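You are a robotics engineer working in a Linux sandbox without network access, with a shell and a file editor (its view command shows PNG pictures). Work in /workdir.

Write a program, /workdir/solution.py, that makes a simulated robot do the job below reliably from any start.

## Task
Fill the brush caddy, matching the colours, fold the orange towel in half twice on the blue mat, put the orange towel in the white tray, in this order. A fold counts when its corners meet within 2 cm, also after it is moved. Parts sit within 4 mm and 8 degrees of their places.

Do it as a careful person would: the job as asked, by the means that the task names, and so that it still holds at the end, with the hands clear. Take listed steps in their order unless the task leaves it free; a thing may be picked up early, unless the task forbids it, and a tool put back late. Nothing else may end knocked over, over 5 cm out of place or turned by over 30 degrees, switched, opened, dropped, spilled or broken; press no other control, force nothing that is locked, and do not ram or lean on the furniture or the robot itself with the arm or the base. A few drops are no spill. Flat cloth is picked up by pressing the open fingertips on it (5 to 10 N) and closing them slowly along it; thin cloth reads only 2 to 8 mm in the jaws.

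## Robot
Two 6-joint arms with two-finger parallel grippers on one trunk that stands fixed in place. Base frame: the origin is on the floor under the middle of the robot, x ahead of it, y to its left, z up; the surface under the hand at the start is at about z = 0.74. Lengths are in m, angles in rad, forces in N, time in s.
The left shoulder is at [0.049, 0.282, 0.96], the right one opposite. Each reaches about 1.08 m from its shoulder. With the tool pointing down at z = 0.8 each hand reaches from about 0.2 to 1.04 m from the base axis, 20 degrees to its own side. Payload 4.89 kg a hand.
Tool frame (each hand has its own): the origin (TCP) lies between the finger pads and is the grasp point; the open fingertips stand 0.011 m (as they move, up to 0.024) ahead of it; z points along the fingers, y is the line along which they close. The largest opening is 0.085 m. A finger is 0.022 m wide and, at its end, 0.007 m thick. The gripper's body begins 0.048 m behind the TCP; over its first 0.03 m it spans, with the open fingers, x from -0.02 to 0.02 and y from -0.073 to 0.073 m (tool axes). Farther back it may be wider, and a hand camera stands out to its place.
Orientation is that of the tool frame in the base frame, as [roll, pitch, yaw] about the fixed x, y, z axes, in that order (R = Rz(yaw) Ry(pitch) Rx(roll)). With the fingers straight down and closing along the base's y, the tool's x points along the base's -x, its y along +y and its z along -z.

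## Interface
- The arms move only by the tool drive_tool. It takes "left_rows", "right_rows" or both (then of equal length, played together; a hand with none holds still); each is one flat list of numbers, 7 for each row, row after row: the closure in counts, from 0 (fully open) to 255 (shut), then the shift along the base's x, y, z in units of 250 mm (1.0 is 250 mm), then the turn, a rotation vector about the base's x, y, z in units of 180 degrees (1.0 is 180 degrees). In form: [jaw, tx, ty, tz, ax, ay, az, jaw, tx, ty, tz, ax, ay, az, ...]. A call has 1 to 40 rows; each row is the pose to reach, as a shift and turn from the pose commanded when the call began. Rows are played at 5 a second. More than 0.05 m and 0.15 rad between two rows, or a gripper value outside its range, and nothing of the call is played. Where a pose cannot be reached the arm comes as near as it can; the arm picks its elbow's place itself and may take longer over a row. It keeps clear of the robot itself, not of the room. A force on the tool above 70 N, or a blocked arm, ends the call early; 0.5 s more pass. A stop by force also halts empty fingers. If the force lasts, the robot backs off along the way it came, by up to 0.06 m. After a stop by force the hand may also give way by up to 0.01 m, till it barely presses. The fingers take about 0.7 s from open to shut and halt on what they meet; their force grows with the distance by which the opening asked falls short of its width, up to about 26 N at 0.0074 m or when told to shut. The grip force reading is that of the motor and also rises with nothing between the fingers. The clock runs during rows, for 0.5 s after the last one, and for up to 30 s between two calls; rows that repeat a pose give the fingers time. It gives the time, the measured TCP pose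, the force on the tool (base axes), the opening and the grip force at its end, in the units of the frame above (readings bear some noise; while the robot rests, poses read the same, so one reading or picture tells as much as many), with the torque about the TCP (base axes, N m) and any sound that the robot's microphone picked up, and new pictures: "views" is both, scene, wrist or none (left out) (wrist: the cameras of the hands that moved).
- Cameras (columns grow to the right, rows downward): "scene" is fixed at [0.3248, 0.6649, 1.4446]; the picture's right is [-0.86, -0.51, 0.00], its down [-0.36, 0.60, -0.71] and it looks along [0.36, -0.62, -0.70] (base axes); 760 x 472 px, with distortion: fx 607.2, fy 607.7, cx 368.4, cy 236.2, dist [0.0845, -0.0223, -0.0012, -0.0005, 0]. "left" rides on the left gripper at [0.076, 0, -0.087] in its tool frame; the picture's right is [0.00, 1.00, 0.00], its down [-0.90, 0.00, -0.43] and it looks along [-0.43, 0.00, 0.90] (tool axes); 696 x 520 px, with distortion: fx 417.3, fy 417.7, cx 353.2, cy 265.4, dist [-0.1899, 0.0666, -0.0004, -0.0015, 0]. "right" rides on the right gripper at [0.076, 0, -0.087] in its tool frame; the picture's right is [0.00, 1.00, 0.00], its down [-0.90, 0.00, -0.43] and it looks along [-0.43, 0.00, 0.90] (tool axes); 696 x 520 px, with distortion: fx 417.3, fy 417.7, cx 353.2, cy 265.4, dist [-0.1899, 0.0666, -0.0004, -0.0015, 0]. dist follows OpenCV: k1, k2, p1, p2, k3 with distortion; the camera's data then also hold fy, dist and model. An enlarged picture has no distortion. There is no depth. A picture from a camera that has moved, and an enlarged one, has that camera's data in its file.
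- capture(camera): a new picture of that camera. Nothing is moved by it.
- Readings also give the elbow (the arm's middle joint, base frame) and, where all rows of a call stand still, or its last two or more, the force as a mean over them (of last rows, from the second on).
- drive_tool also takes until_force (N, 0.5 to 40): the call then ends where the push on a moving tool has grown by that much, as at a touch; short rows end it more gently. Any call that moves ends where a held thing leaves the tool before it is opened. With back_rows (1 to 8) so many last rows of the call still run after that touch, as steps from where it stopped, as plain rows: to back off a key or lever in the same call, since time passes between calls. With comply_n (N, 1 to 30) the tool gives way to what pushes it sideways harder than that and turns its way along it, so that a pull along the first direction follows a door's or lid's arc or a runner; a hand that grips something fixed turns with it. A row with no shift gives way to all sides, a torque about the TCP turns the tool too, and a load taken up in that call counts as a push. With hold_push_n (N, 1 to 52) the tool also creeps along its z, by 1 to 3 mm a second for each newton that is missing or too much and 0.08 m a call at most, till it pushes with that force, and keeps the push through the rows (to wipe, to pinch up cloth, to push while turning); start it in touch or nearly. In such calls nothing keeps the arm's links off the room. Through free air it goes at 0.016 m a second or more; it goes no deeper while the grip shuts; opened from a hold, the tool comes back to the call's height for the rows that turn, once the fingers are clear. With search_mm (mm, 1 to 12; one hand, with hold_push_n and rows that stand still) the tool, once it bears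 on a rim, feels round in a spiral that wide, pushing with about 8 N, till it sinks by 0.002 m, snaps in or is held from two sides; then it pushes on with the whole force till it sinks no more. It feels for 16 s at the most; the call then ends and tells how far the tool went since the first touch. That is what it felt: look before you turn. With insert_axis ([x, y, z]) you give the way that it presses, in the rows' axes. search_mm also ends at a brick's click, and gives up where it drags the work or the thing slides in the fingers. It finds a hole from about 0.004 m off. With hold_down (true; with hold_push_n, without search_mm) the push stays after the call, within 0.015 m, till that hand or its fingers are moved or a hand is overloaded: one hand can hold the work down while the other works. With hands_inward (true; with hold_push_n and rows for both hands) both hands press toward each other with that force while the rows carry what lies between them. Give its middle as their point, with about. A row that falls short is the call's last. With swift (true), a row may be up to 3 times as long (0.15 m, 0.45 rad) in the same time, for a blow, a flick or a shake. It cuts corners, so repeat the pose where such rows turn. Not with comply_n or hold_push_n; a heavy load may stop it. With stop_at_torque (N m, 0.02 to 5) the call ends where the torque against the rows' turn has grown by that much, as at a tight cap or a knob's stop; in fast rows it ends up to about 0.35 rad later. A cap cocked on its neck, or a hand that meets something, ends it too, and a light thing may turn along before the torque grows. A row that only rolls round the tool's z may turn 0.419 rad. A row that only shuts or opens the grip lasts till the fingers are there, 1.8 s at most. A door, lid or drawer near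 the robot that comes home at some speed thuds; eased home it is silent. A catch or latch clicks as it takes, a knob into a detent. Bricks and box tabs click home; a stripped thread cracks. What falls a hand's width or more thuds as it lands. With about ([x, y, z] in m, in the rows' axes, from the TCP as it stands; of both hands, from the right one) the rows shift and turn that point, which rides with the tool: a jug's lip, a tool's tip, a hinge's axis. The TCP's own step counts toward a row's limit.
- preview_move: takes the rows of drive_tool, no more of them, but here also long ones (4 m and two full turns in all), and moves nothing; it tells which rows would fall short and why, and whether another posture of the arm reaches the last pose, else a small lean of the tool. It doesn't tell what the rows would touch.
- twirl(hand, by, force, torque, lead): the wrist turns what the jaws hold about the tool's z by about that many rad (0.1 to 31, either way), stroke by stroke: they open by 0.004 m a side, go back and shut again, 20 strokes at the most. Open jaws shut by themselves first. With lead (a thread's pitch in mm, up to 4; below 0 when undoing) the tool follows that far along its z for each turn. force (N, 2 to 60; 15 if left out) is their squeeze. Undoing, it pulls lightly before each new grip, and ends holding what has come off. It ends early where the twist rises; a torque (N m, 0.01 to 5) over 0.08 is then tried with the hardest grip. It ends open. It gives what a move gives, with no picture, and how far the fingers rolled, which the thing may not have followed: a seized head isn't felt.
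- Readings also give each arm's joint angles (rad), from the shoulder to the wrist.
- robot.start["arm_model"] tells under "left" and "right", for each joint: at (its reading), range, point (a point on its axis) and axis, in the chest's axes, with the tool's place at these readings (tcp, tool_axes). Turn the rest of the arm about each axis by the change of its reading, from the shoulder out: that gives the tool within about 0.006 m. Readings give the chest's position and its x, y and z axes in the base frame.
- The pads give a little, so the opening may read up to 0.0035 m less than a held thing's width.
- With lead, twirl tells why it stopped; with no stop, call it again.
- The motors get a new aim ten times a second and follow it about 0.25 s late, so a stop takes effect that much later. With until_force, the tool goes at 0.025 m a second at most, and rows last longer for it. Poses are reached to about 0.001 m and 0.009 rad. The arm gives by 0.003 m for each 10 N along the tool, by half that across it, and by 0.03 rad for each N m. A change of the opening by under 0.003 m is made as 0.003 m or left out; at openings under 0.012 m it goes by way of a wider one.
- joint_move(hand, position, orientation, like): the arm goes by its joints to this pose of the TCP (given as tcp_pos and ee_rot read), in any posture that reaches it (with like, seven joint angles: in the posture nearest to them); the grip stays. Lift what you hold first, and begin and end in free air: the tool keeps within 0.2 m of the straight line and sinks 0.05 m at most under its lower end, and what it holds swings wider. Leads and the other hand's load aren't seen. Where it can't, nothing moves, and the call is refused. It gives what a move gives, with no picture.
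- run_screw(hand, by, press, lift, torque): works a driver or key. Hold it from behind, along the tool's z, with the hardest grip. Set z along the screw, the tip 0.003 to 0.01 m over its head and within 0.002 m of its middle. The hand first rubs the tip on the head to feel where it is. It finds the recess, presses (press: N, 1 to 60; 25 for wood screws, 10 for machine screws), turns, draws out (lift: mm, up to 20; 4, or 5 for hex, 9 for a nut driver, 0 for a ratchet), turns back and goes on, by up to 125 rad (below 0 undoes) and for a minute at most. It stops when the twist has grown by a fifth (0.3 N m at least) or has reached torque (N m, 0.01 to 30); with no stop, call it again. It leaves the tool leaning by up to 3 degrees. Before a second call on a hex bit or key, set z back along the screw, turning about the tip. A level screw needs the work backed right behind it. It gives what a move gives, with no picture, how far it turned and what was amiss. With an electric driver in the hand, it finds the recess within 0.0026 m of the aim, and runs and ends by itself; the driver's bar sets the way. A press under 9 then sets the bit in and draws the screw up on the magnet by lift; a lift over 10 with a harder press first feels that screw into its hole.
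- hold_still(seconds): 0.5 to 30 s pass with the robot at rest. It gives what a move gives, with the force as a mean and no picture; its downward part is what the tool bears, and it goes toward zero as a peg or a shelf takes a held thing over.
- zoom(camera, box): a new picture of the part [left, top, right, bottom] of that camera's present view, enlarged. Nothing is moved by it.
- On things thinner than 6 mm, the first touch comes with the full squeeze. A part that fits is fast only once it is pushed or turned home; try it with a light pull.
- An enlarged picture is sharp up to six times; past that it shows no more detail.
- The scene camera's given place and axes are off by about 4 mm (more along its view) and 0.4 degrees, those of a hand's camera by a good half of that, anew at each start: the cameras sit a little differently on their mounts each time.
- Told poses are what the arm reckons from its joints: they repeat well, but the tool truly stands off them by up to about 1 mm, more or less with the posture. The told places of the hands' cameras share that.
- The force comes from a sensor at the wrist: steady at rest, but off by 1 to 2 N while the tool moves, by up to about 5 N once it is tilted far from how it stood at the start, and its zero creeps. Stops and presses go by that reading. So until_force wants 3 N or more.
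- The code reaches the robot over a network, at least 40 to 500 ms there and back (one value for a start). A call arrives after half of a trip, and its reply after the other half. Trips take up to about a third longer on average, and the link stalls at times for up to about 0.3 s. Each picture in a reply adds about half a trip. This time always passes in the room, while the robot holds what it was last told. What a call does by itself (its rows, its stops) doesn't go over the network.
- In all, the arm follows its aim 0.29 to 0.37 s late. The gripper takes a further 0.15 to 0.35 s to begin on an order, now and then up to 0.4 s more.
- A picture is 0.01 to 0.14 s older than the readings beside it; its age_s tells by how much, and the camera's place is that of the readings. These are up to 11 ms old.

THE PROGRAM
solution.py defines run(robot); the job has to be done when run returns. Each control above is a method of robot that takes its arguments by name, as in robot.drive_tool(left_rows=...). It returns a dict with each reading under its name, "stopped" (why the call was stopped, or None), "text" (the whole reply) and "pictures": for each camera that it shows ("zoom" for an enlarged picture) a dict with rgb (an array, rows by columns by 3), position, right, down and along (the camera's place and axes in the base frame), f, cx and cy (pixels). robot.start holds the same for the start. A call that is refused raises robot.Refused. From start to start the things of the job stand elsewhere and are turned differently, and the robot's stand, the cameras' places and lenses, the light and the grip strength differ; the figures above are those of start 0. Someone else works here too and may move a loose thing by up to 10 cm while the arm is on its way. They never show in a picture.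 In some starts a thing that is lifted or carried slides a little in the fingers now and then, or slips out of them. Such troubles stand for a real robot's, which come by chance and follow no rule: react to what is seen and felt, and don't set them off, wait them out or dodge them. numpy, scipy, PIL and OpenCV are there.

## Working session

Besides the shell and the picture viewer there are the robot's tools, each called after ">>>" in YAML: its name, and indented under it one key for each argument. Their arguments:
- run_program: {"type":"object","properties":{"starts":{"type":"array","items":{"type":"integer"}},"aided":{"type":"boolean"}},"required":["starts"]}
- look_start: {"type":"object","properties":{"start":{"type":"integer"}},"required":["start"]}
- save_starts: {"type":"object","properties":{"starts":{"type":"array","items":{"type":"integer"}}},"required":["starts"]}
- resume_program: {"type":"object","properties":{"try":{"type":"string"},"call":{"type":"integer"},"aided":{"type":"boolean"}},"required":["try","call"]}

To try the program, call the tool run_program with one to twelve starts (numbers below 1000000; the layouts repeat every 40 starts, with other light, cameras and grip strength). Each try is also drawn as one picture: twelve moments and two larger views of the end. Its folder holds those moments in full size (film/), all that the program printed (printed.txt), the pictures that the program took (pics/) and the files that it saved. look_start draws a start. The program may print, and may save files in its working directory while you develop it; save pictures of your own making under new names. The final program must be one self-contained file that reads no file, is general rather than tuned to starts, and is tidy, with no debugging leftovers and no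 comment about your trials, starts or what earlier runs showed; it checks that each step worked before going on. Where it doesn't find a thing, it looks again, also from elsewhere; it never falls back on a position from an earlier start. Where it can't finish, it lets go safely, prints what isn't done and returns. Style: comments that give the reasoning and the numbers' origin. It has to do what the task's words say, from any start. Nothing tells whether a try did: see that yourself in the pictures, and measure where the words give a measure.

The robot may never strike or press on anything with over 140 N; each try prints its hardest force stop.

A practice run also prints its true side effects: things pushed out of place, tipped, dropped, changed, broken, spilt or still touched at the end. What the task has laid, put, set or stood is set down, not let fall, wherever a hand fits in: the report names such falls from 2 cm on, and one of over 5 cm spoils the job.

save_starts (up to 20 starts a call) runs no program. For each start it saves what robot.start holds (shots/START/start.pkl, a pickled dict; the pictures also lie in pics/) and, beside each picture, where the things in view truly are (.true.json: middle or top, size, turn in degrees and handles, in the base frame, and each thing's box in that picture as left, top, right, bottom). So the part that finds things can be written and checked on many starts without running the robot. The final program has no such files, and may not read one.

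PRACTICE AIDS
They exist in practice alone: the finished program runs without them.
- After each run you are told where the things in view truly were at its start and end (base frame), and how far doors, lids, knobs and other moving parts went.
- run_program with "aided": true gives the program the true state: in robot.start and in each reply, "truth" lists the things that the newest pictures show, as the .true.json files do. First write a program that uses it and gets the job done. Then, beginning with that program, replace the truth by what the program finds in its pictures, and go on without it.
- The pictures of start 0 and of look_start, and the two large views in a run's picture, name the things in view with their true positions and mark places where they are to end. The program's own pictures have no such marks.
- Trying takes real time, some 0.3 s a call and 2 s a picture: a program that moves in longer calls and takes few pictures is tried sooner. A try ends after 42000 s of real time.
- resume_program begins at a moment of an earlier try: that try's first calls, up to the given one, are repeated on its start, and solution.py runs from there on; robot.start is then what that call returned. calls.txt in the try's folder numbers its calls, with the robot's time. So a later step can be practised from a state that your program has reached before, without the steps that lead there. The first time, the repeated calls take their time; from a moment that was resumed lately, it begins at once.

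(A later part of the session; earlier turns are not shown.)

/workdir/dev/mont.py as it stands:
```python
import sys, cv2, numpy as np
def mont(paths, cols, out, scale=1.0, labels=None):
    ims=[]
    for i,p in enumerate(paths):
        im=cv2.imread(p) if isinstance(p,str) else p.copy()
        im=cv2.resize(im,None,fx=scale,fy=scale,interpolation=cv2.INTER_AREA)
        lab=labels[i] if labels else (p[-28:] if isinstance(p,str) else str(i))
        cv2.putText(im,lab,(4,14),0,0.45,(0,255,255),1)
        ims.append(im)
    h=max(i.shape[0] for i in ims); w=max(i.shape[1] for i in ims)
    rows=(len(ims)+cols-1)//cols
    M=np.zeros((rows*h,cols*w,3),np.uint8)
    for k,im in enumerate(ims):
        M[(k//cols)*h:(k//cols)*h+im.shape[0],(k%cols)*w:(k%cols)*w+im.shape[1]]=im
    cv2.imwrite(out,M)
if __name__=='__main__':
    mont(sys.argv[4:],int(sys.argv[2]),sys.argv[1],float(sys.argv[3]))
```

View /workdir/view/a.png

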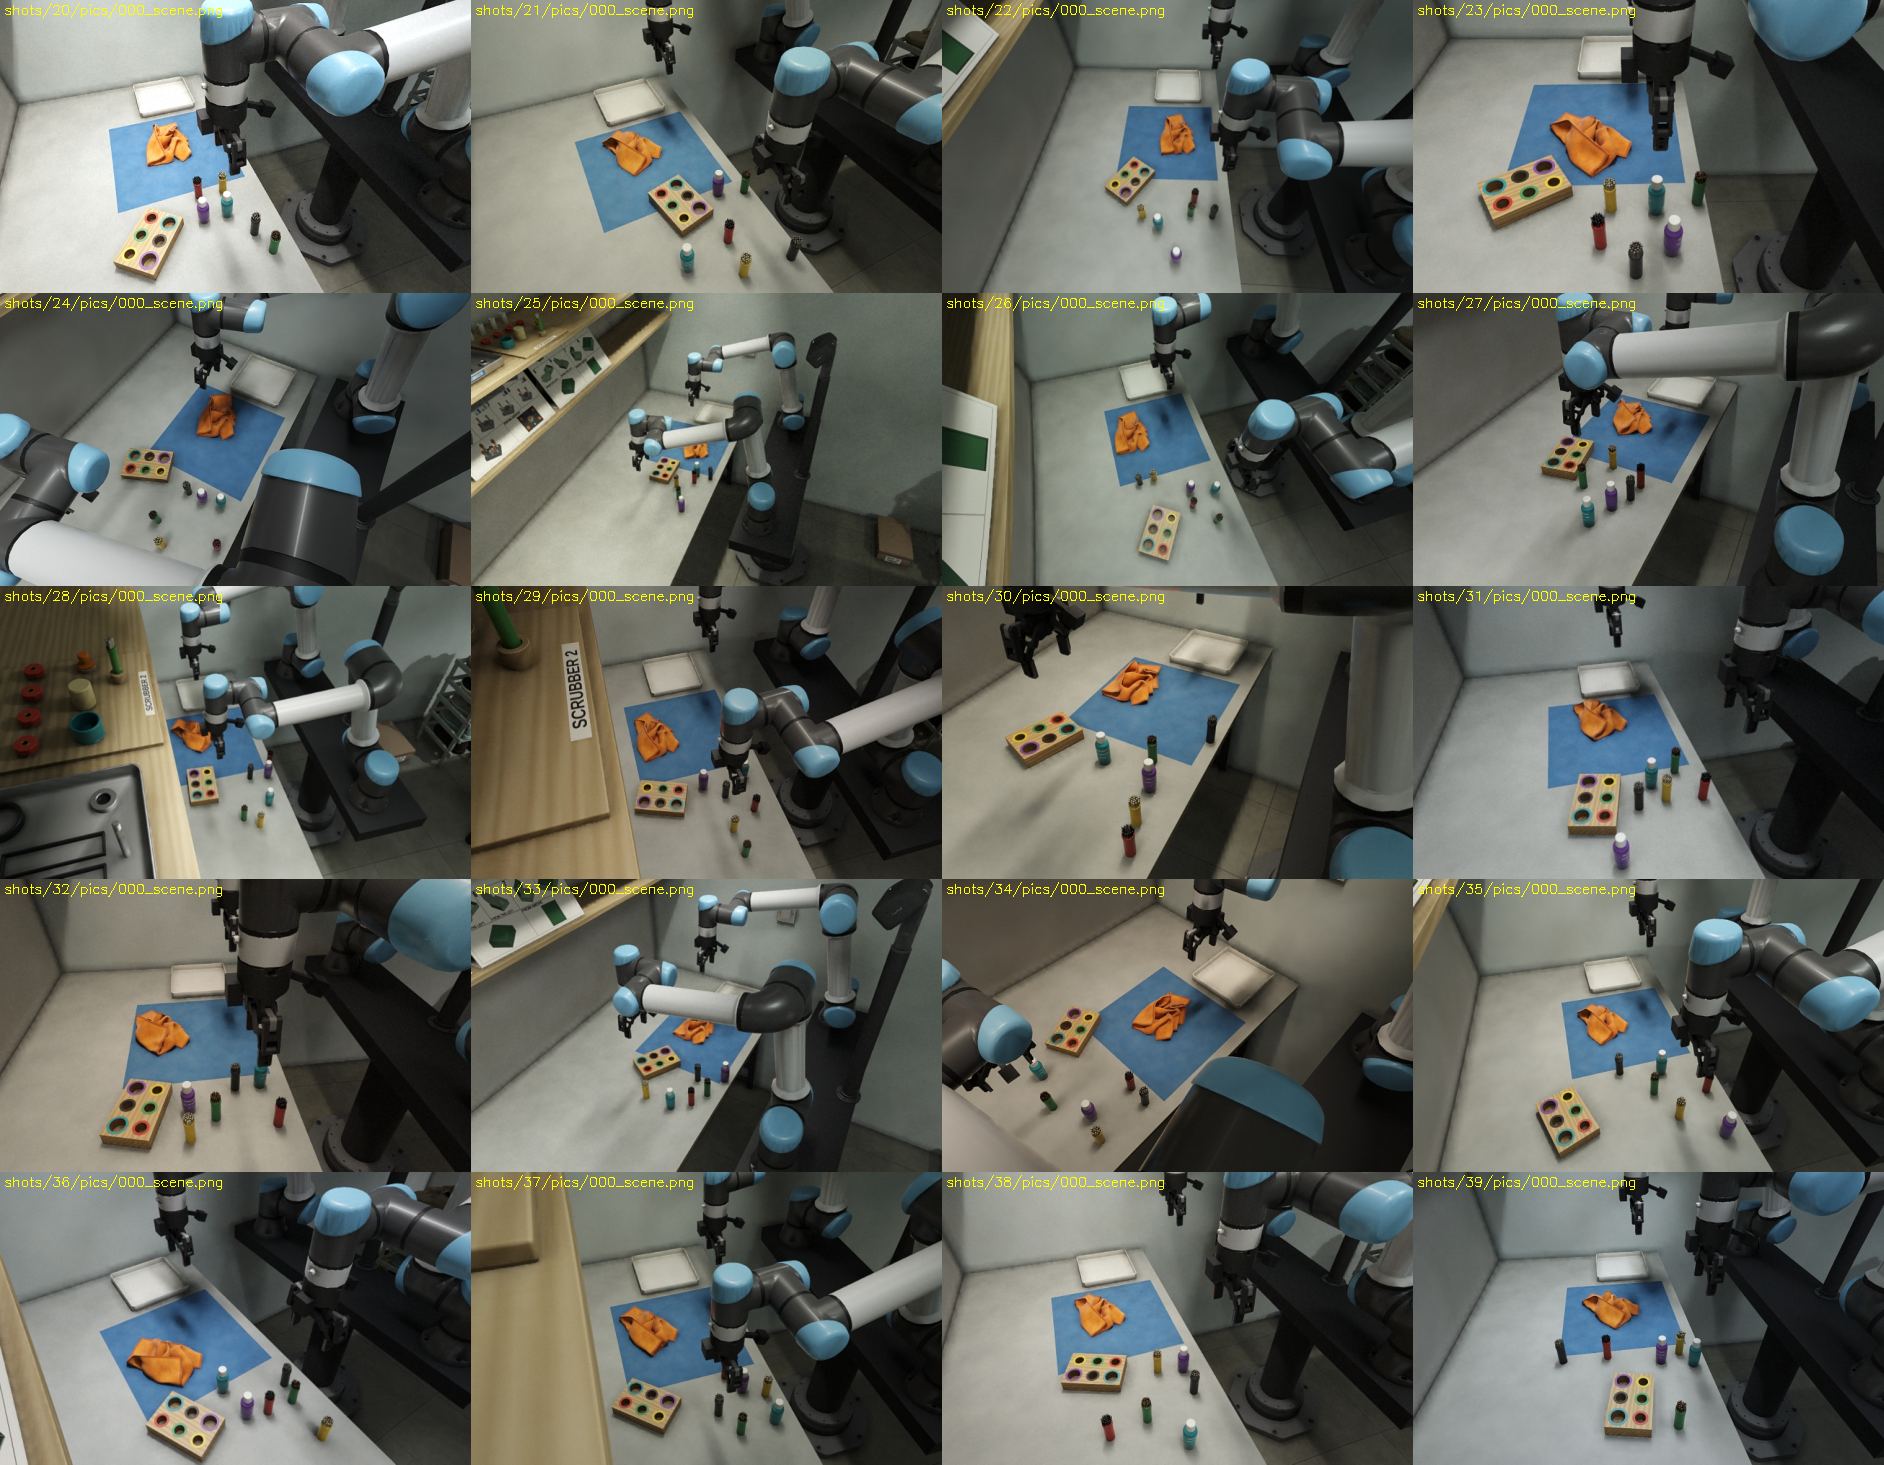

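```bash
cd /workdir && python3 - <<'E'
import json,pickle,numpy as np
np.set_printoptions(precision=3,suppress=True,linewidth=200)
for s in range(40):
    T={}
    for c in ['scene','left','right']:
        for t in json.load(open(f'shots/{s}/pics/000_{c}.true.json'))['things']:
            T[t['name']]=t
    d=pickle.load(open(f'shots/{s}/start.pkl','rb'))
    P=np.array([T[n]['centre'][:2] for n in T if 'dauber' in n or 'bottle' in n])
    D=np.linalg.norm(P[:,None]-P[None],axis=2)+np.eye(len(P))
    c=np.array(T['brush caddy']['centre'][:2]); a=np.radians(T['brush caddy']['yaw'])
    R=np.array([[np.cos(a),-np.sin(a)],[np.sin(a),np.cos(a)]])
    L=np.abs((P-c)@R)-[.085,.0575]
    dc=np.linalg.norm(np.maximum(L,0),axis=1).min()
    m=np.array(T['blue mat']['top'][:2])
    oc=np.array(T['orange towel']['own_corners'])
    print(s,len(P),'min',P.min(0),'max',P.max(0),'rel',(P-m).min(0),(P-m).max(0),'dmin %.3f dc %.3f'%(D.min(),dc),'cz',oc[:,2],'top',T['orange towel']['top_z'],'L',d['left_tcp_pos'],'R',d['right_tcp_pos'])
    sizes={n:T[n]['size'] for n in T if 'size' in T[n]}
    if s==0: s0=sizes
    else:
        for n in sizes:
            if sizes[n]!=s0.get(n): print('   ',n,sizes[n])
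E
python3 dev/mont.py view/a.png 4 0.68 $(for i in $(seq 0 15); do echo shots/$i/pics/000_right.png; done)
```

```text
0 6 min [0.499 0.161] max [0.947 0.385] rel [-0.196  0.241] [0.252 0.465] dmin 0.058 dc 0.046 cz [0.743 0.743 0.743 0.777] top 0.811 L [0.6104, 0.2401, 1.0794] R [0.5257, -0.1945, 1.0325]
1 6 min [0.325 0.094] max [0.556 0.384] rel [-0.22   0.224] [0.011 0.514] dmin 0.072 dc 0.122 cz [0.743 0.743 0.743 0.774] top 0.807 L [0.6479, 0.2454, 1.0679] R [0.52, -0.2072, 1.0058]
2 6 min [0.426 0.119] max [0.666 0.289] rel [-0.219  0.249] [0.021 0.419] dmin 0.069 dc 0.086 cz [0.743 0.743 0.743 0.772] top 0.802 L [0.5831, 0.2993, 1.0674] R [0.6989, -0.3301, 1.0022]
3 6 min [0.49  0.173] max [0.752 0.401] rel [-0.205  0.253] [0.057 0.481] dmin 0.058 dc 0.076 cz [0.743 0.743 0.743 0.782] top 0.808 L [0.5108, 0.2306, 1.0652] R [0.6472, -0.2052, 1.0769]
4 6 min [0.544 0.15 ] max [0.756 0.348] rel [-0.201  0.23 ] [0.011 0.428] dmin 0.062 dc 0.055 cz [0.743 0.743 0.743 0.778] top 0.805 L [0.6971, 0.2439, 1.0033] R [0.634, -0.1942, 1.042]
5 6 min [0.317 0.174] max [0.48  0.395] rel [-0.178  0.254] [-0.015  0.475] dmin 0.053 dc 0.049 cz [0.743 0.743 0.743 0.786] top 0.812 L [0.6336, 0.343, 0.9964] R [0.5552, -0.0766, 1.039]
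6 6 min [0.612 0.115] max [0.884 0.383] rel [-0.133  0.245] [0.139 0.513] dmin 0.099 dc 0.058 cz [0.743 0.743 0.743 0.789] top 0.809 L [0.513, 0.2245, 1.0342] R [0.5556, -0.2702, 1.0065]
7 6 min [0.496 0.148] max [0.843 0.389] rel [-0.199  0.228] [0.148 0.469] dmin 0.078 dc 0.083 cz [0.743 0.743 0.743 0.775] top 0.805 L [0.5371, 0.3179, 1.0596] R [0.6729, -0.262, 1.0272]
8 6 min [0.435 0.116] max [0.661 0.289] rel [-0.21   0.246] [0.016 0.419] dmin 0.054 dc 0.102 cz [0.743 0.743 0.743 0.772] top 0.807 L [0.7108, 0.3085, 1.0154] R [0.6027, -0.3071, 1.0487]
9 6 min [0.498 0.141] max [0.666 0.447] rel [-0.197  0.221] [-0.029  0.527] dmin 0.059 dc 0.065 cz [0.744 0.743 0.743 0.79 ] top 0.809 L [0.5836, 0.2754, 1.0161] R [0.5299, -0.1826, 1.049]
10 6 min [0.514 0.163] max [0.666 0.357] rel [-0.181  0.243] [-0.029  0.437] dmin 0.059 dc 0.082 cz [0.743 0.743 0.743 0.8  ] top 0.807 L [0.5067, 0.3087, 1.0416] R [0.6565, -0.2036, 1.0592]
11 6 min [ 0.411 -0.113] max [0.762 0.015] rel [-0.184  0.267] [0.167 0.395] dmin 0.069 dc 0.039 cz [0.743 0.743 0.744 0.784] top 0.812 L [0.5609, 0.0012, 1.0312] R [0.4915, -0.5526, 1.005]
12 6 min [0.497 0.14 ] max [0.638 0.385] rel [-0.198  0.22 ] [-0.057  0.465] dmin 0.065 dc 0.092 cz [0.743 0.743 0.744 0.773] top 0.806 L [0.6492, 0.2887, 1.0912] R [0.58, -0.2078, 0.9902]
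13 6 min [0.372 0.042] max [0.562 0.267] rel [-0.223  0.222] [-0.033  0.447] dmin 0.063 dc 0.056 cz [0.744 0.743 0.744 0.785] top 0.804 L [0.6432, 0.1922, 1.0272] R [0.6675, -0.3184, 1.0189]
14 6 min [0.403 0.156] max [0.595 0.382] rel [-0.192  0.236] [0.    0.462] dmin 0.096 dc 0.060 cz [0.743 0.743 0.743 0.773] top 0.804 L [0.5664, 0.3541, 1.0716] R [0.6012, -0.1473, 1.0622]
15 6 min [0.444 0.107] max [0.661 0.296] rel [-0.201  0.237] [0.016 0.426] dmin 0.065 dc 0.099 cz [0.743 0.743 0.743 0.787] top 0.81 L [0.5338, 0.3073, 1.018] R [0.5048, -0.2435, 1.0537]
16 6 min [0.568 0.153] max [0.711 0.354] rel [-0.177  0.233] [-0.034  0.434] dmin 0.058 dc 0.061 cz [0.743 0.743 0.743 0.775] top 0.811 L [0.7272, 0.344, 0.9997] R [0.6241, -0.2075, 1.0552]
17 6 min [0.487 0.151] max [0.612 0.4  ] rel [-0.208  0.231] [-0.083  0.48 ] dmin 0.063 dc 0.154 cz [0.744 0.743 0.743 0.789] top 0.806 L [0.6648, 0.2872, 0.9954] R [0.5183, -0.2135, 1.0647]
18 6 min [ 0.253 -0.065] max [0.509 0.109] rel [-0.192  0.265] [0.064 0.439] dmin 0.068 dc 0.066 cz [0.743 0.743 0.743 0.789] top 0.813 L [0.4739, 0.0166, 1.0985] R [0.5232, -0.4113, 1.0284]
19 6 min [0.568 0.121] max [0.818 0.427] rel [-0.227  0.201] [0.023 0.507] dmin 0.059 dc 0.058 cz [0.743 0.743 0.743 0.769] top 0.808 L [0.5617, 0.2346, 1.0219] R [0.604, -0.1582, 1.0262]
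20 6 min [0.565 0.107] max [0.716 0.353] rel [-0.18   0.237] [-0.029  0.483] dmin 0.072 dc 0.061 cz [0.743 0.743 0.745 0.771] top 0.811 L [0.6686, 0.2691, 1.0734] R [0.5355, -0.1657, 1.0701]
21 6 min [0.575 0.151] max [0.837 0.421] rel [-0.22   0.231] [0.042 0.501] dmin 0.083 dc 0.066 cz [0.743 0.743 0.743 0.774] top 0.809 L [0.6436, 0.3597, 1.0063] R [0.6654, -0.2097, 1.0129]
22 6 min [0.52  0.222] max [0.777 0.43 ] rel [-0.175  0.302] [0.082 0.51 ] dmin 0.055 dc 0.074 cz [0.743 0.743 0.743 0.761] top 0.809 L [0.5176, 0.2157, 1.0505] R [0.5253, -0.1951, 1.0858]
23 6 min [0.466 0.189] max [0.673 0.357] rel [-0.229  0.269] [-0.022  0.437] dmin 0.087 dc 0.095 cz [0.743 0.743 0.743 0.773] top 0.806 L [0.5656, 0.2817, 1.0419] R [0.5967, -0.225, 0.9914]
24 6 min [0.283 0.176] max [0.508 0.383] rel [-0.212  0.256] [0.013 0.463] dmin 0.062 dc 0.089 cz [0.743 0.743 0.743 0.776] top 0.804 L [0.6168, 0.3863, 1.0333] R [0.546, -0.1263, 1.0106]
25 6 min [0.392 0.153] max [0.548 0.418] rel [-0.203  0.233] [-0.047  0.498] dmin 0.057 dc 0.050 cz [0.743 0.743 0.743 0.769] top 0.806 L [0.6449, 0.4314, 1.0246] R [0.6082, -0.1778, 1.014]
26 6 min [0.58  0.141] max [0.869 0.384] rel [-0.165  0.221] [0.124 0.464] dmin 0.063 dc 0.062 cz [0.743 0.743 0.743 0.763] top 0.809 L [0.5699, 0.3128, 1.0571] R [0.6601, -0.1469, 1.024]
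27 6 min [0.518 0.142] max [0.68  0.381] rel [-0.127  0.222] [0.035 0.461] dmin 0.060 dc 0.040 cz [0.743 0.743 0.743 0.791] top 0.81 L [0.5958, 0.336, 1.061] R [0.5434, -0.1384, 1.01]
28 6 min [0.361 0.114] max [0.552 0.399] rel [-0.234  0.194] [-0.043  0.479] dmin 0.068 dc 0.126 cz [0.743 0.743 0.743 0.784] top 0.809 L [0.6335, 0.2519, 1.0902] R [0.6215, -0.2049, 1.078]
29 6 min [0.481 0.14 ] max [0.636 0.419] rel [-0.164  0.27 ] [-0.009  0.549] dmin 0.088 dc 0.057 cz [0.743 0.743 0.743 0.77 ] top 0.809 L [0.6173, 0.3218, 1.0674] R [0.5062, -0.2414, 1.0865]
30 6 min [0.425 0.019] max [0.651 0.415] rel [-0.22   0.099] [0.006 0.495] dmin 0.072 dc 0.112 cz [0.743 0.743 0.743 0.767] top 0.808 L [0.667, 0.3028, 1.0918] R [0.5825, -0.2875, 1.0226]
31 6 min [0.545 0.049] max [0.79  0.293] rel [-0.2    0.229] [0.045 0.473] dmin 0.064 dc 0.053 cz [0.743 0.743 0.743 0.783] top 0.808 L [0.5215, 0.2047, 1.0443] R [0.6973, -0.2833, 1.0308]
32 6 min [0.509 0.118] max [0.725 0.262] rel [-0.186  0.248] [0.03  0.392] dmin 0.071 dc 0.060 cz [0.743 0.743 0.743 0.793] top 0.813 L [0.5941, 0.309, 1.0734] R [0.5657, -0.1972, 1.0347]
33 6 min [0.374 0.102] max [0.608 0.329] rel [-0.221  0.182] [0.013 0.409] dmin 0.076 dc 0.085 cz [0.743 0.743 0.743 0.764] top 0.808 L [0.6229, 0.3188, 1.0849] R [0.6158, -0.206, 1.059]
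34 6 min [0.474 0.169] max [0.775 0.372] rel [-0.171  0.249] [0.13  0.452] dmin 0.066 dc 0.096 cz [0.743 0.743 0.743 0.776] top 0.809 L [0.634, 0.4014, 1.036] R [0.5896, -0.1917, 1.0452]
35 6 min [0.452 0.098] max [0.699 0.385] rel [-0.193  0.228] [0.054 0.515] dmin 0.086 dc 0.157 cz [0.743 0.743 0.744 0.77 ] top 0.808 L [0.5707, 0.3226, 1.0284] R [0.522, -0.2039, 1.0577]
36 6 min [0.519 0.143] max [0.682 0.405] rel [-0.176  0.223] [-0.013  0.485] dmin 0.059 dc 0.064 cz [0.743 0.743 0.744 0.787] top 0.807 L [0.5515, 0.2991, 1.0468] R [0.6339, -0.1613, 1.0221]
37 6 min [0.501 0.152] max [0.662 0.349] rel [-0.194  0.232] [-0.033  0.429] dmin 0.070 dc 0.116 cz [0.743 0.743 0.743 0.775] top 0.803 L [0.6811, 0.3378, 1.0275] R [0.5398, -0.1505, 1.0079]
38 6 min [0.632 0.168] max [0.89  0.418] rel [-0.163  0.298] [0.095 0.548] dmin 0.080 dc 0.102 cz [0.743 0.743 0.743 0.77 ] top 0.809 L [0.5895, 0.3165, 1.0845] R [0.5124, -0.2273, 1.0577]
39 6 min [0.488 0.156] max [0.891 0.423] rel [-0.207  0.236] [0.196 0.503] dmin 0.060 dc 0.067 cz [0.743 0.743 0.743 0.773] top 0.81 L [0.5041, 0.2451, 1.0555] R [0.6183, -0.1247, 1.0582]
```

View /workdir/view/a.png

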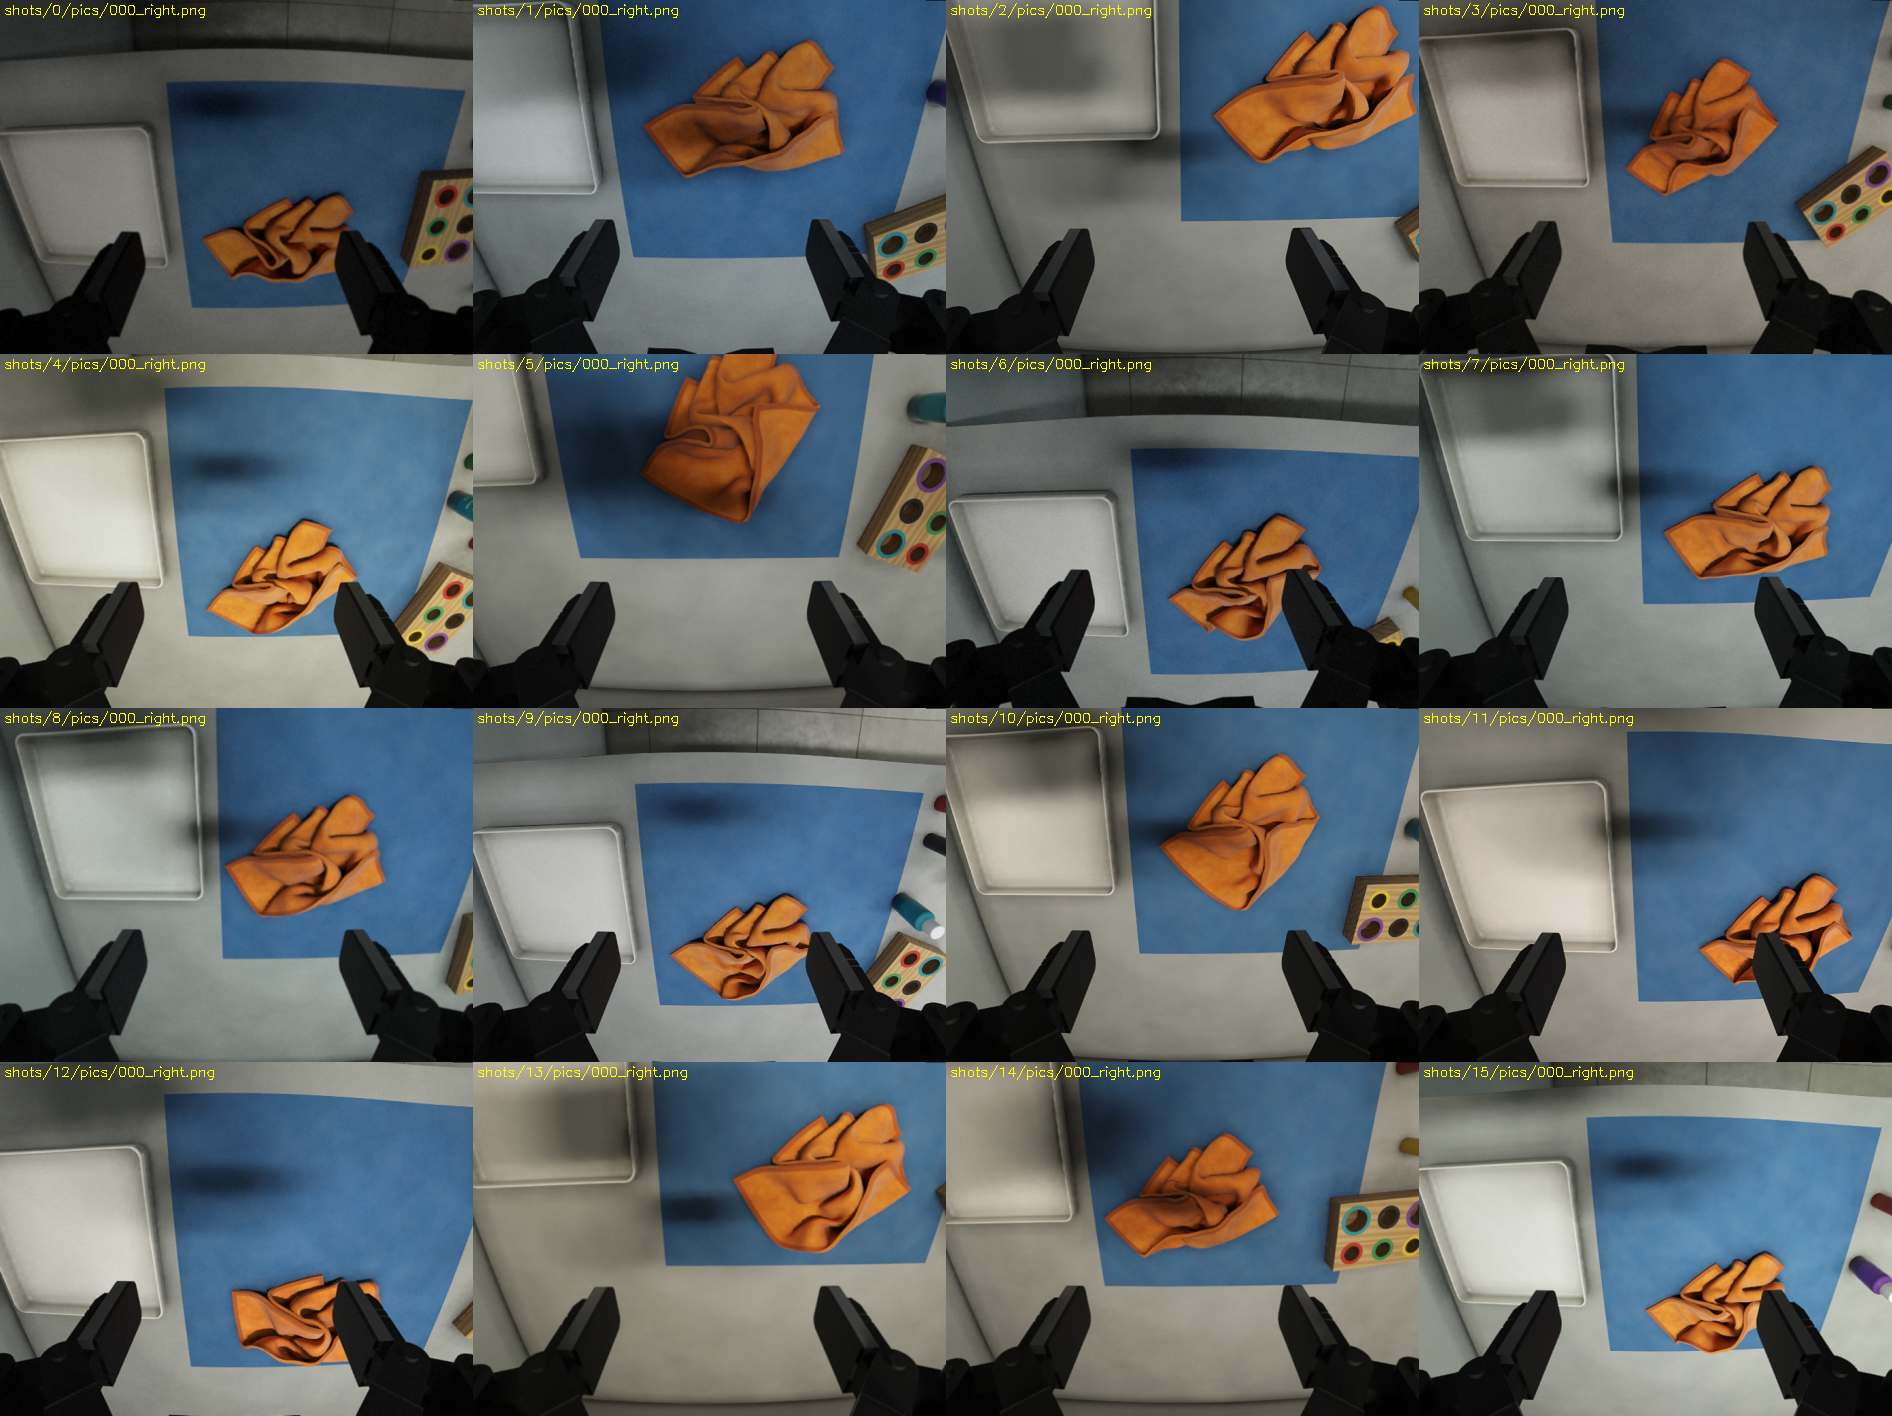

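```bash
cd /workdir && cat > dev/geo.py <<'E'
import numpy as np, cv2, json, pickle
def cam(p):
    R=np.array([p['right'],p['down'],p['along']],float)
    K=np.array([[p['f'],0,p['cx']],[0,p.get('fy',p['f']),p['cy']],[0,0,1]],float)
    d=np.array(p.get('dist',[0]*5),float)
    return np.array(p['position'],float),R,K,d
def project(p,P):
    o,R,K,d=cam(p)
    Q=(np.asarray(P,float)-o)@R.T
    x=Q[...,0]/Q[...,2]; y=Q[...,1]/Q[...,2]
    r2=x*x+y*y
    k=1+d[0]*r2+d[1]*r2*r2+d[4]*r2**3
    xd=x*k+2*d[2]*x*y+d[3]*(r2+2*x*x); yd=y*k+d[2]*(r2+2*y*y)+2*d[3]*x*y
    return np.stack([K[0,0]*xd+K[0,2],K[1,1]*yd+K[1,2]],-1)
def topview(p,c,half,res,z):
    # rows: x ascending (down), cols: y ascending (right) - like the wrist camera
    n=int(2*half/res)
    a=(np.arange(n)+.5)*res-half
    X,Y=np.meshgrid(c[0]+a,c[1]+a,indexing='ij')
    uv=project(p,np.stack([X,Y,np.full_like(X,z)],-1)).astype(np.float32)
    return cv2.remap(p['rgb'],uv[...,0],uv[...,1],cv2.INTER_CUBIC)
def truth(s):
    T={}
    for c in ['scene','left','right']:
        for t in json.load(open(f'/workdir/shots/{s}/pics/000_{c}.true.json'))['things']:
            T[t['name']]=t
    return T
def start(s): return pickle.load(open(f'/workdir/shots/{s}/start.pkl','rb'))
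E
cat > dev/t1.py <<'E'
from geo import *
from mont import mont
ims=[];L=[]
for s in [1,2,3,7,8,10,13,14,18,22,24,25]:
    d=start(s);T=truth(s);tw=T['orange towel']
    c=tw['centre'];p=d['pictures']['right']
    im=topview(p,c,.16,.0007,.745)[...,::-1].copy()
    for i,q in enumerate(tw['own_corners']):
        o=p['position'];q=np.array(q);q=o+(q-o)*(.745-o[2])/(q[2]-o[2])
        u=(int((q[1]-c[1]+.16)/.0007),int((q[0]-c[0]+.16)/.0007))
        cv2.circle(im,u,4,(0,255,0),1);cv2.putText(im,str(i),(u[0]+5,u[1]),0,.5,(0,255,0),1)
    ims.append(im);L.append(str(s))
mont(ims,4,'/workdir/view/a.png',1,L)
E
cd dev && python3 t1.py
```

```text
(no output)
```

View /workdir/view/a.png

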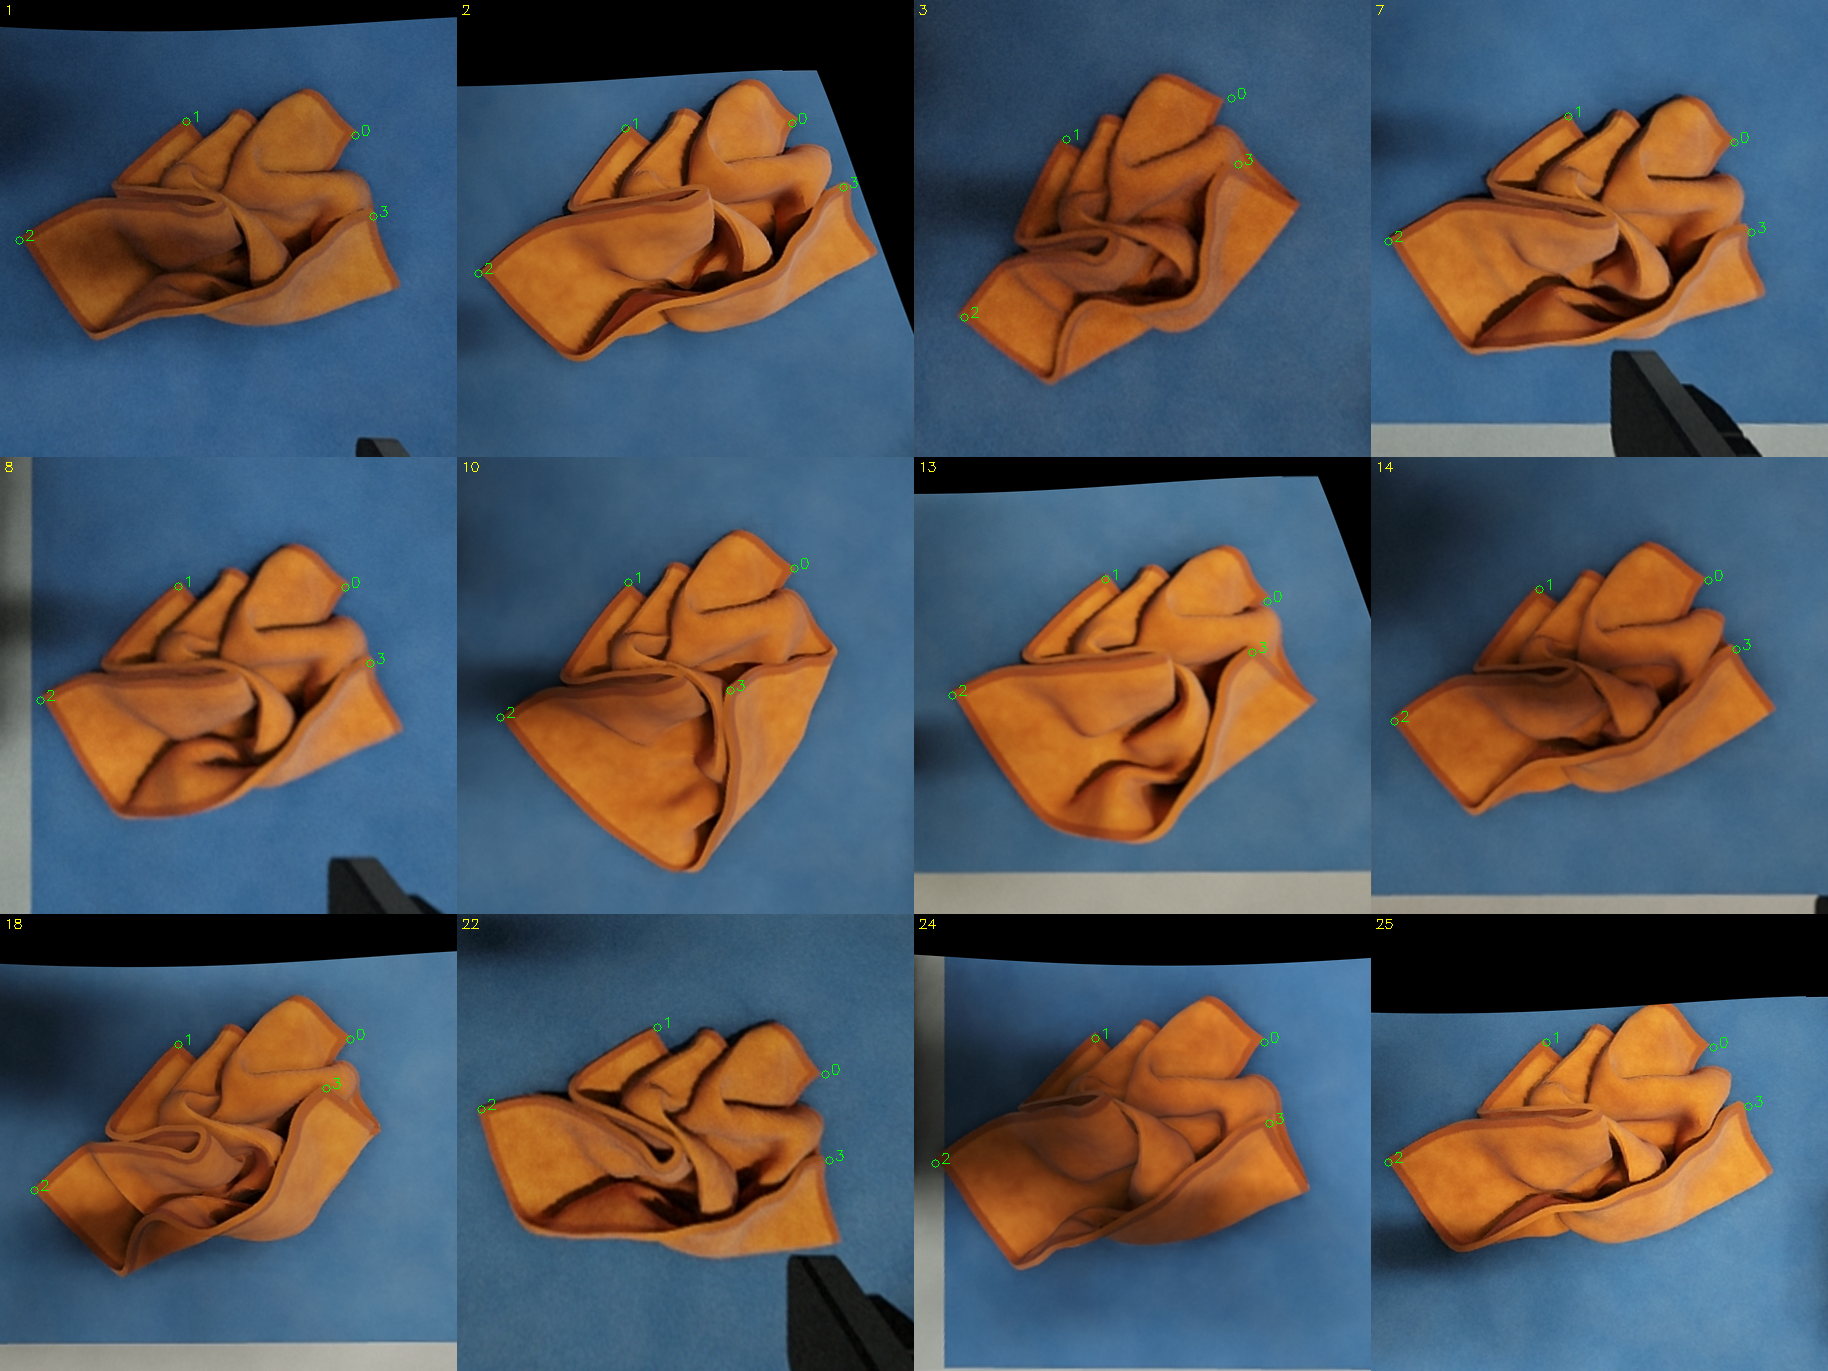

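```bash
cd /workdir && mkdir -p src && cat > dev/lib0.py <<'E'
import time, pickle
import numpy as np, cv2
from scipy.spatial.transform import Rotation as Rot
np.set_printoptions(precision=4, suppress=True, linewidth=200)
SIDES=('left','right')
DOWN=np.diag([-1.,1.,-1.])
def Rz(a): return Rot.from_rotvec([0,0,a]).as_matrix()
def down(yaw=0., lean=(0,0)):
    # lean: horizontal vector toward which the fingers point, its length the angle
    return Rot.from_rotvec([lean[1],-lean[0],0]).as_matrix()@Rz(yaw)@DOWN
def counts(w): return float(np.clip(255*(1-w/0.085),0,255))
class Rig:
    def __init__(s,robot):
        s.robot=robot; s.last=robot.start; s.jaw={}
        for h in SIDES:
            w=s.width(h); s.jaw[h]=255. if w<0.012 else counts(w)
        s.t0=time.time()
    def pos(s,h): return np.array(s.last[h+'_tcp_pos'])
    def rot(s,h): return Rot.from_euler('xyz',s.last[h+'_ee_rot']).as_matrix()
    def width(s,h): return s.last[h+'_grip_width']
    def force(s,h): return np.array(s.last[h+'_contact_force'])
    def say(s,tag,hs=SIDES):
        print('%-14s t=%.1f real=%.0f'%(tag,s.last['time_s'],time.time()-s.t0),s.last['stopped'] or '')
        for h in hs: print('     ',h,s.pos(h),'F',s.force(h),'w',s.width(h),'g',s.last[h+'_grasp_force'])
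    def drive(s,**k):
        s.last=s.robot.drive_tool(**k); return s.last
    def go(s,paths,speed=0.2,turn=0.7,hold=0,minrows=1,**k):
        """paths: hand -> list of (pos, R, jaw); all the same length"""
        rows={h:[] for h in paths}
        cur={h:(s.pos(h),s.rot(h),s.jaw[h]) for h in paths}
        for i in range(len(next(iter(paths.values())))):
            n=minrows; seg={}
            for h in paths:
                p,R,j=paths[h][i]; p0,R0,j0=cur[h]
                p=p0 if p is None else np.array(p,float); R=R0 if R is None else R; j=j0 if j is None else j
                rv=Rot.from_matrix(R@R0.T).as_rotvec()
                n=max(n,int(np.ceil(np.linalg.norm(p-p0)/(speed/5)-1e-6)),int(np.ceil(np.linalg.norm(rv)/(turn/5)-1e-6)))
                seg[h]=(p0,p,R0,rv,j0,j); cur[h]=(p,R,j)
            for h in paths:
                p0,p,R0,rv,j0,j=seg[h]
                for t in np.arange(1,n+1)/n:
                    rows[h].append((p0+t*(p-p0),Rot.from_rotvec(t*rv).as_matrix()@R0,j0+t*(j-j0)))
        for h in paths: rows[h]+= [rows[h][-1]]*hold
        base={h:(s.pos(h),s.rot(h)) for h in paths}
        N=len(next(iter(rows.values())))
        for a in range(0,N,40):
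            args={}
            for h in paths:
                f=[]
                for p,R,j in rows[h][a:a+40]:
                    f+=[int(round(j)),*((p-base[h][0])/.25),*(Rot.from_matrix(R@base[h][1].T).as_rotvec()/np.pi)]
                args[h+'_rows']=[float(x) for x in f]
                base[h]=(p,R); s.jaw[h]=j
            kk=dict(k)
            if a+40<N: kk.pop('views',None)
            s.drive(**args,**kk)
            if s.last['stopped']: break
        return s.last
    def to(s,h,p=None,R=None,j=None,**k): return s.go({h:[(p,R,j)]},**k)
    def snap(s,c):
        r=s.robot.capture(camera=c); s.cap=r; return r['pictures'][c]
    def thing(s,name,r=None):
        for t in (r or s.cap)['truth'] if not isinstance((r or s.cap)['truth'],dict) else (r or s.cap)['truth']['things']:
            if t['name']==name: return t
E
cat > dev/e1.py <<'E'
def run(robot):
    import os
    print(os.getcwd(), os.path.exists('/workdir/dev'))
    g=Rig(robot)
    tw=g.thing('orange towel',robot.start); print(tw)
    oc=np.array(tw['own_corners']); mat=np.array(g.thing('blue mat',robot.start)['top'])
    h='right'
    p=mat+[-.16,-.12,0.04]
    g.to(h,p,down(0),0); g.say('above',[h])
    for j in [0,60,120,180,220,255]:
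        g.to(h,p,None,j,hold=2); w=g.width(h)
        r=g.to(h,p-[0,0,.04],until_force=4); g.say('touch %d'%j,[h])
        if j==0: print(r['text'])
    g.to(h,p,None,0)
    c=oc[2]; d=np.array([0.2,1,0]); d/=np.linalg.norm(d)
    yaw=np.arctan2(d[1],d[0])-np.pi/2
    q=c+d*0.018
    g.go({h:[(p+[0,0,.1],None,None),([q[0],q[1],.88],down(yaw),counts(.05))]},views='both'); g.say('over',[h])
    g.to(h,[q[0],q[1],.775])
    g.to(h,[q[0],q[1],.74],until_force=4,views='both'); g.say('touch',[h])
    r=g.to(h,None,None,255,minrows=10,hold=2,hold_push_n=7,views='both'); g.say('pinch',[h]); print(r['text'])
    g.to(h,g.pos(h)+[0,0,.05],views='both',speed=.1); g.say('lift',[h])
    r=g.to(h,[mat[0],mat[1],1.2],views='both'); g.say('lift',[h]); print(g.thing('orange towel',r))
    r=robot.hold_still(seconds=2); g.last=r; g.say('still')
    g.snap('scene'); print(g.thing('orange towel')); print(g.cap.keys())
E
cat dev/lib0.py dev/e1.py > solution.py
```

```text
(no output)
```

>>> run_program:
  starts: [1]
  aided: true

```text
start 1: the program ran to its end; ended at 47 s after 22 calls; force stops 1, the hardest at 70 N; side effects: wj towel is still touched; picture: runs/003_start1/film.png
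truly, at the start (base frame, m): brush caddy middle [0.715, 0.13, 0.758], turned 111.0 degrees; red dauber brush middle [0.509, 0.184, 0.784], turned -15.0 degrees; green dauber brush middle [0.325, 0.135, 0.784], turned -82.0 degrees; yellow dauber brush middle [0.556, 0.384, 0.784], turned 43.0 degrees; black dauber brush middle [0.373, 0.193, 0.784], turned 173.0 degrees; teal bottle middle [0.44, 0.219, 0.79], turned 159.0 degrees; purple bottle middle [0.484, 0.094, 0.79], turned 143.0 degrees; orange towel middle [0.527, -0.15, 0.759], its own corners [[0.462, -0.06, 0.743], [0.452, -0.179, 0.743], [0.536, -0.297, 0.743], [0.512, -0.062, 0.774]], 29% lying open; blue mat top [0.545, -0.13, 0.74], turned 90.0 degrees; tray top [0.505, -0.48, 0.744], turned -90.0 degrees; white tray middle [0.505, -0.48, 0.755], turned -90.0 degrees
truly, at the end (base frame, m): brush caddy middle [0.715, 0.13, 0.758], turned 111.0 degrees; red dauber brush middle [0.509, 0.184, 0.784], turned -15.0 degrees; green dauber brush middle [0.325, 0.135, 0.784], turned -82.0 degrees; yellow dauber brush middle [0.556, 0.384, 0.784], turned 43.0 degrees; black dauber brush middle [0.373, 0.193, 0.784], turned 173.0 degrees; teal bottle middle [0.44, 0.219, 0.79], turned 159.0 degrees; purple bottle middle [0.484, 0.094, 0.79], turned 143.0 degrees; orange towel middle [0.548, -0.127, 0.96], its own corners [[0.548, -0.07, 0.751], [0.514, -0.073, 0.901], [0.545, -0.131, 1.176], [0.603, -0.101, 0.899]], 11% lying open; tray top [0.505, -0.48, 0.744], turned -90.0 degrees
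ot
      right [ 0.3847 -0.25    0.7644] F [0.2 0.  0.5] w 0.0 g 29.3
over           t=26.5 real=15 
      right [ 0.5395 -0.2795  0.8794] F [0.  0.1 0.2] w 0.0495 g 0.0
touch          t=29.4 real=19 stopped in row 1 (right hand): the force on the tool changed by as much as was asked; the commanded pose now lies on the row's line, as far along as the tool got
      right [ 0.5395 -0.279   0.7651] F [-0.4 -0.6  3.1] w 0.0495 g 0.1
pinch          t=39.5 real=45 
      right [ 0.5405 -0.2779  0.7677] F [0.5 2.5 7.3] w 0.0053 g 10.2
time_s: 39.5
left_tcp_pos: [0.6478, 0.2455, 1.068]
left_ee_rot: [3.141, 0.0, 3.141]
left_contact_force: [0.4, 0.2, -0.3]
left_mean force: [0.29, 0.2, -0.44]
left_moment: [-0.04, 0.06, 0.01]
left_grip_width: 0.0851
left_grasp_force: 0.0
left_joint angles: [0.068, 0.265, 0.0, 1.461, 1.724, 1.571, 0.068]
left_elbow: [0.1699, 0.4051, 1.3702]
right_tcp_pos: [0.5405, -0.2779, 0.7677]
right_ee_rot: [-3.14, -0.001, 2.946]
right_contact_force: [0.5, 2.5, 7.3]
right_mean force: [0.46, 2.39, 7.44]
right_moment: [0.03, -0.01, 0.01]
right_grip_width: 0.0053
right_grasp_force: 10.2
right_joint angles: [0.017, 0.438, 0.0, 2.159, 2.595, 1.571, 0.211]
right_elbow: [0.2402, -0.4101, 1.345]
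right joints allow a turn about the tool's z of: [2.793, -3.142]
chest position: [-0.0001, 0.0, 0.9599]
chest axes: [[1.0, 0.0, 0.0001], [0.0, 1.0, -0.0001], [-0.0001, 0.0001, 1.0]]
stops so far: 1, the hardest at 70 N
lift           t=41.0 real=50 
      right [ 0.5397 -0.2788  0.8153] F [ 0.4  0.6 -0.7] w 0.0048 g 8.2
lift           t=44.0 real=60 
      right [ 0.5448 -0.13    1.2003] F [ 0.4 -0.1 -0.9] w 0.0048 g 8.0
{'name': 'orange towel', 'centre': [0.554, -0.117, 0.961], 'corners': [[0.487, -0.054, 0.908], [0.495, -0.142, 0.867], [0.606, -0.156, 0.881], [0.597, -0.053, 0.789]], 'top_z': 1.186, 'own_corners': [[0.566, -0.059, 0.754], [0.487, -0.054, 0.908], [0.546, -0.131, 1.176], [0.604, -0.082, 0.903]], 'lies_open': 0.1}
still          t=46.8 real=67 
      left [0.6479 0.2454 1.0679] F [ 0.4 -0.1  0.5] w 0.0851 g 0.0
      right [ 0.5448 -0.1302  1.2002] F [ 0.2 -0.1 -0.7] w 0.0048 g 7.8
{'name': 'orange towel', 'centre': [0.546, -0.131, 0.96], 'corners': [[0.497, -0.169, 0.869], [0.587, -0.183, 0.882], [0.601, -0.109, 0.897], [0.511, -0.079, 0.916]], 'top_z': 1.186, 'own_corners': [[0.543, -0.076, 0.75], [0.514, -0.078, 0.9], [0.545, -0.131, 1.176], [0.601, -0.109, 0.897]], 'lies_open': 0.11}
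dict_keys(['stopped', 'text', 'taken', 'truth', 'pictures'])
```

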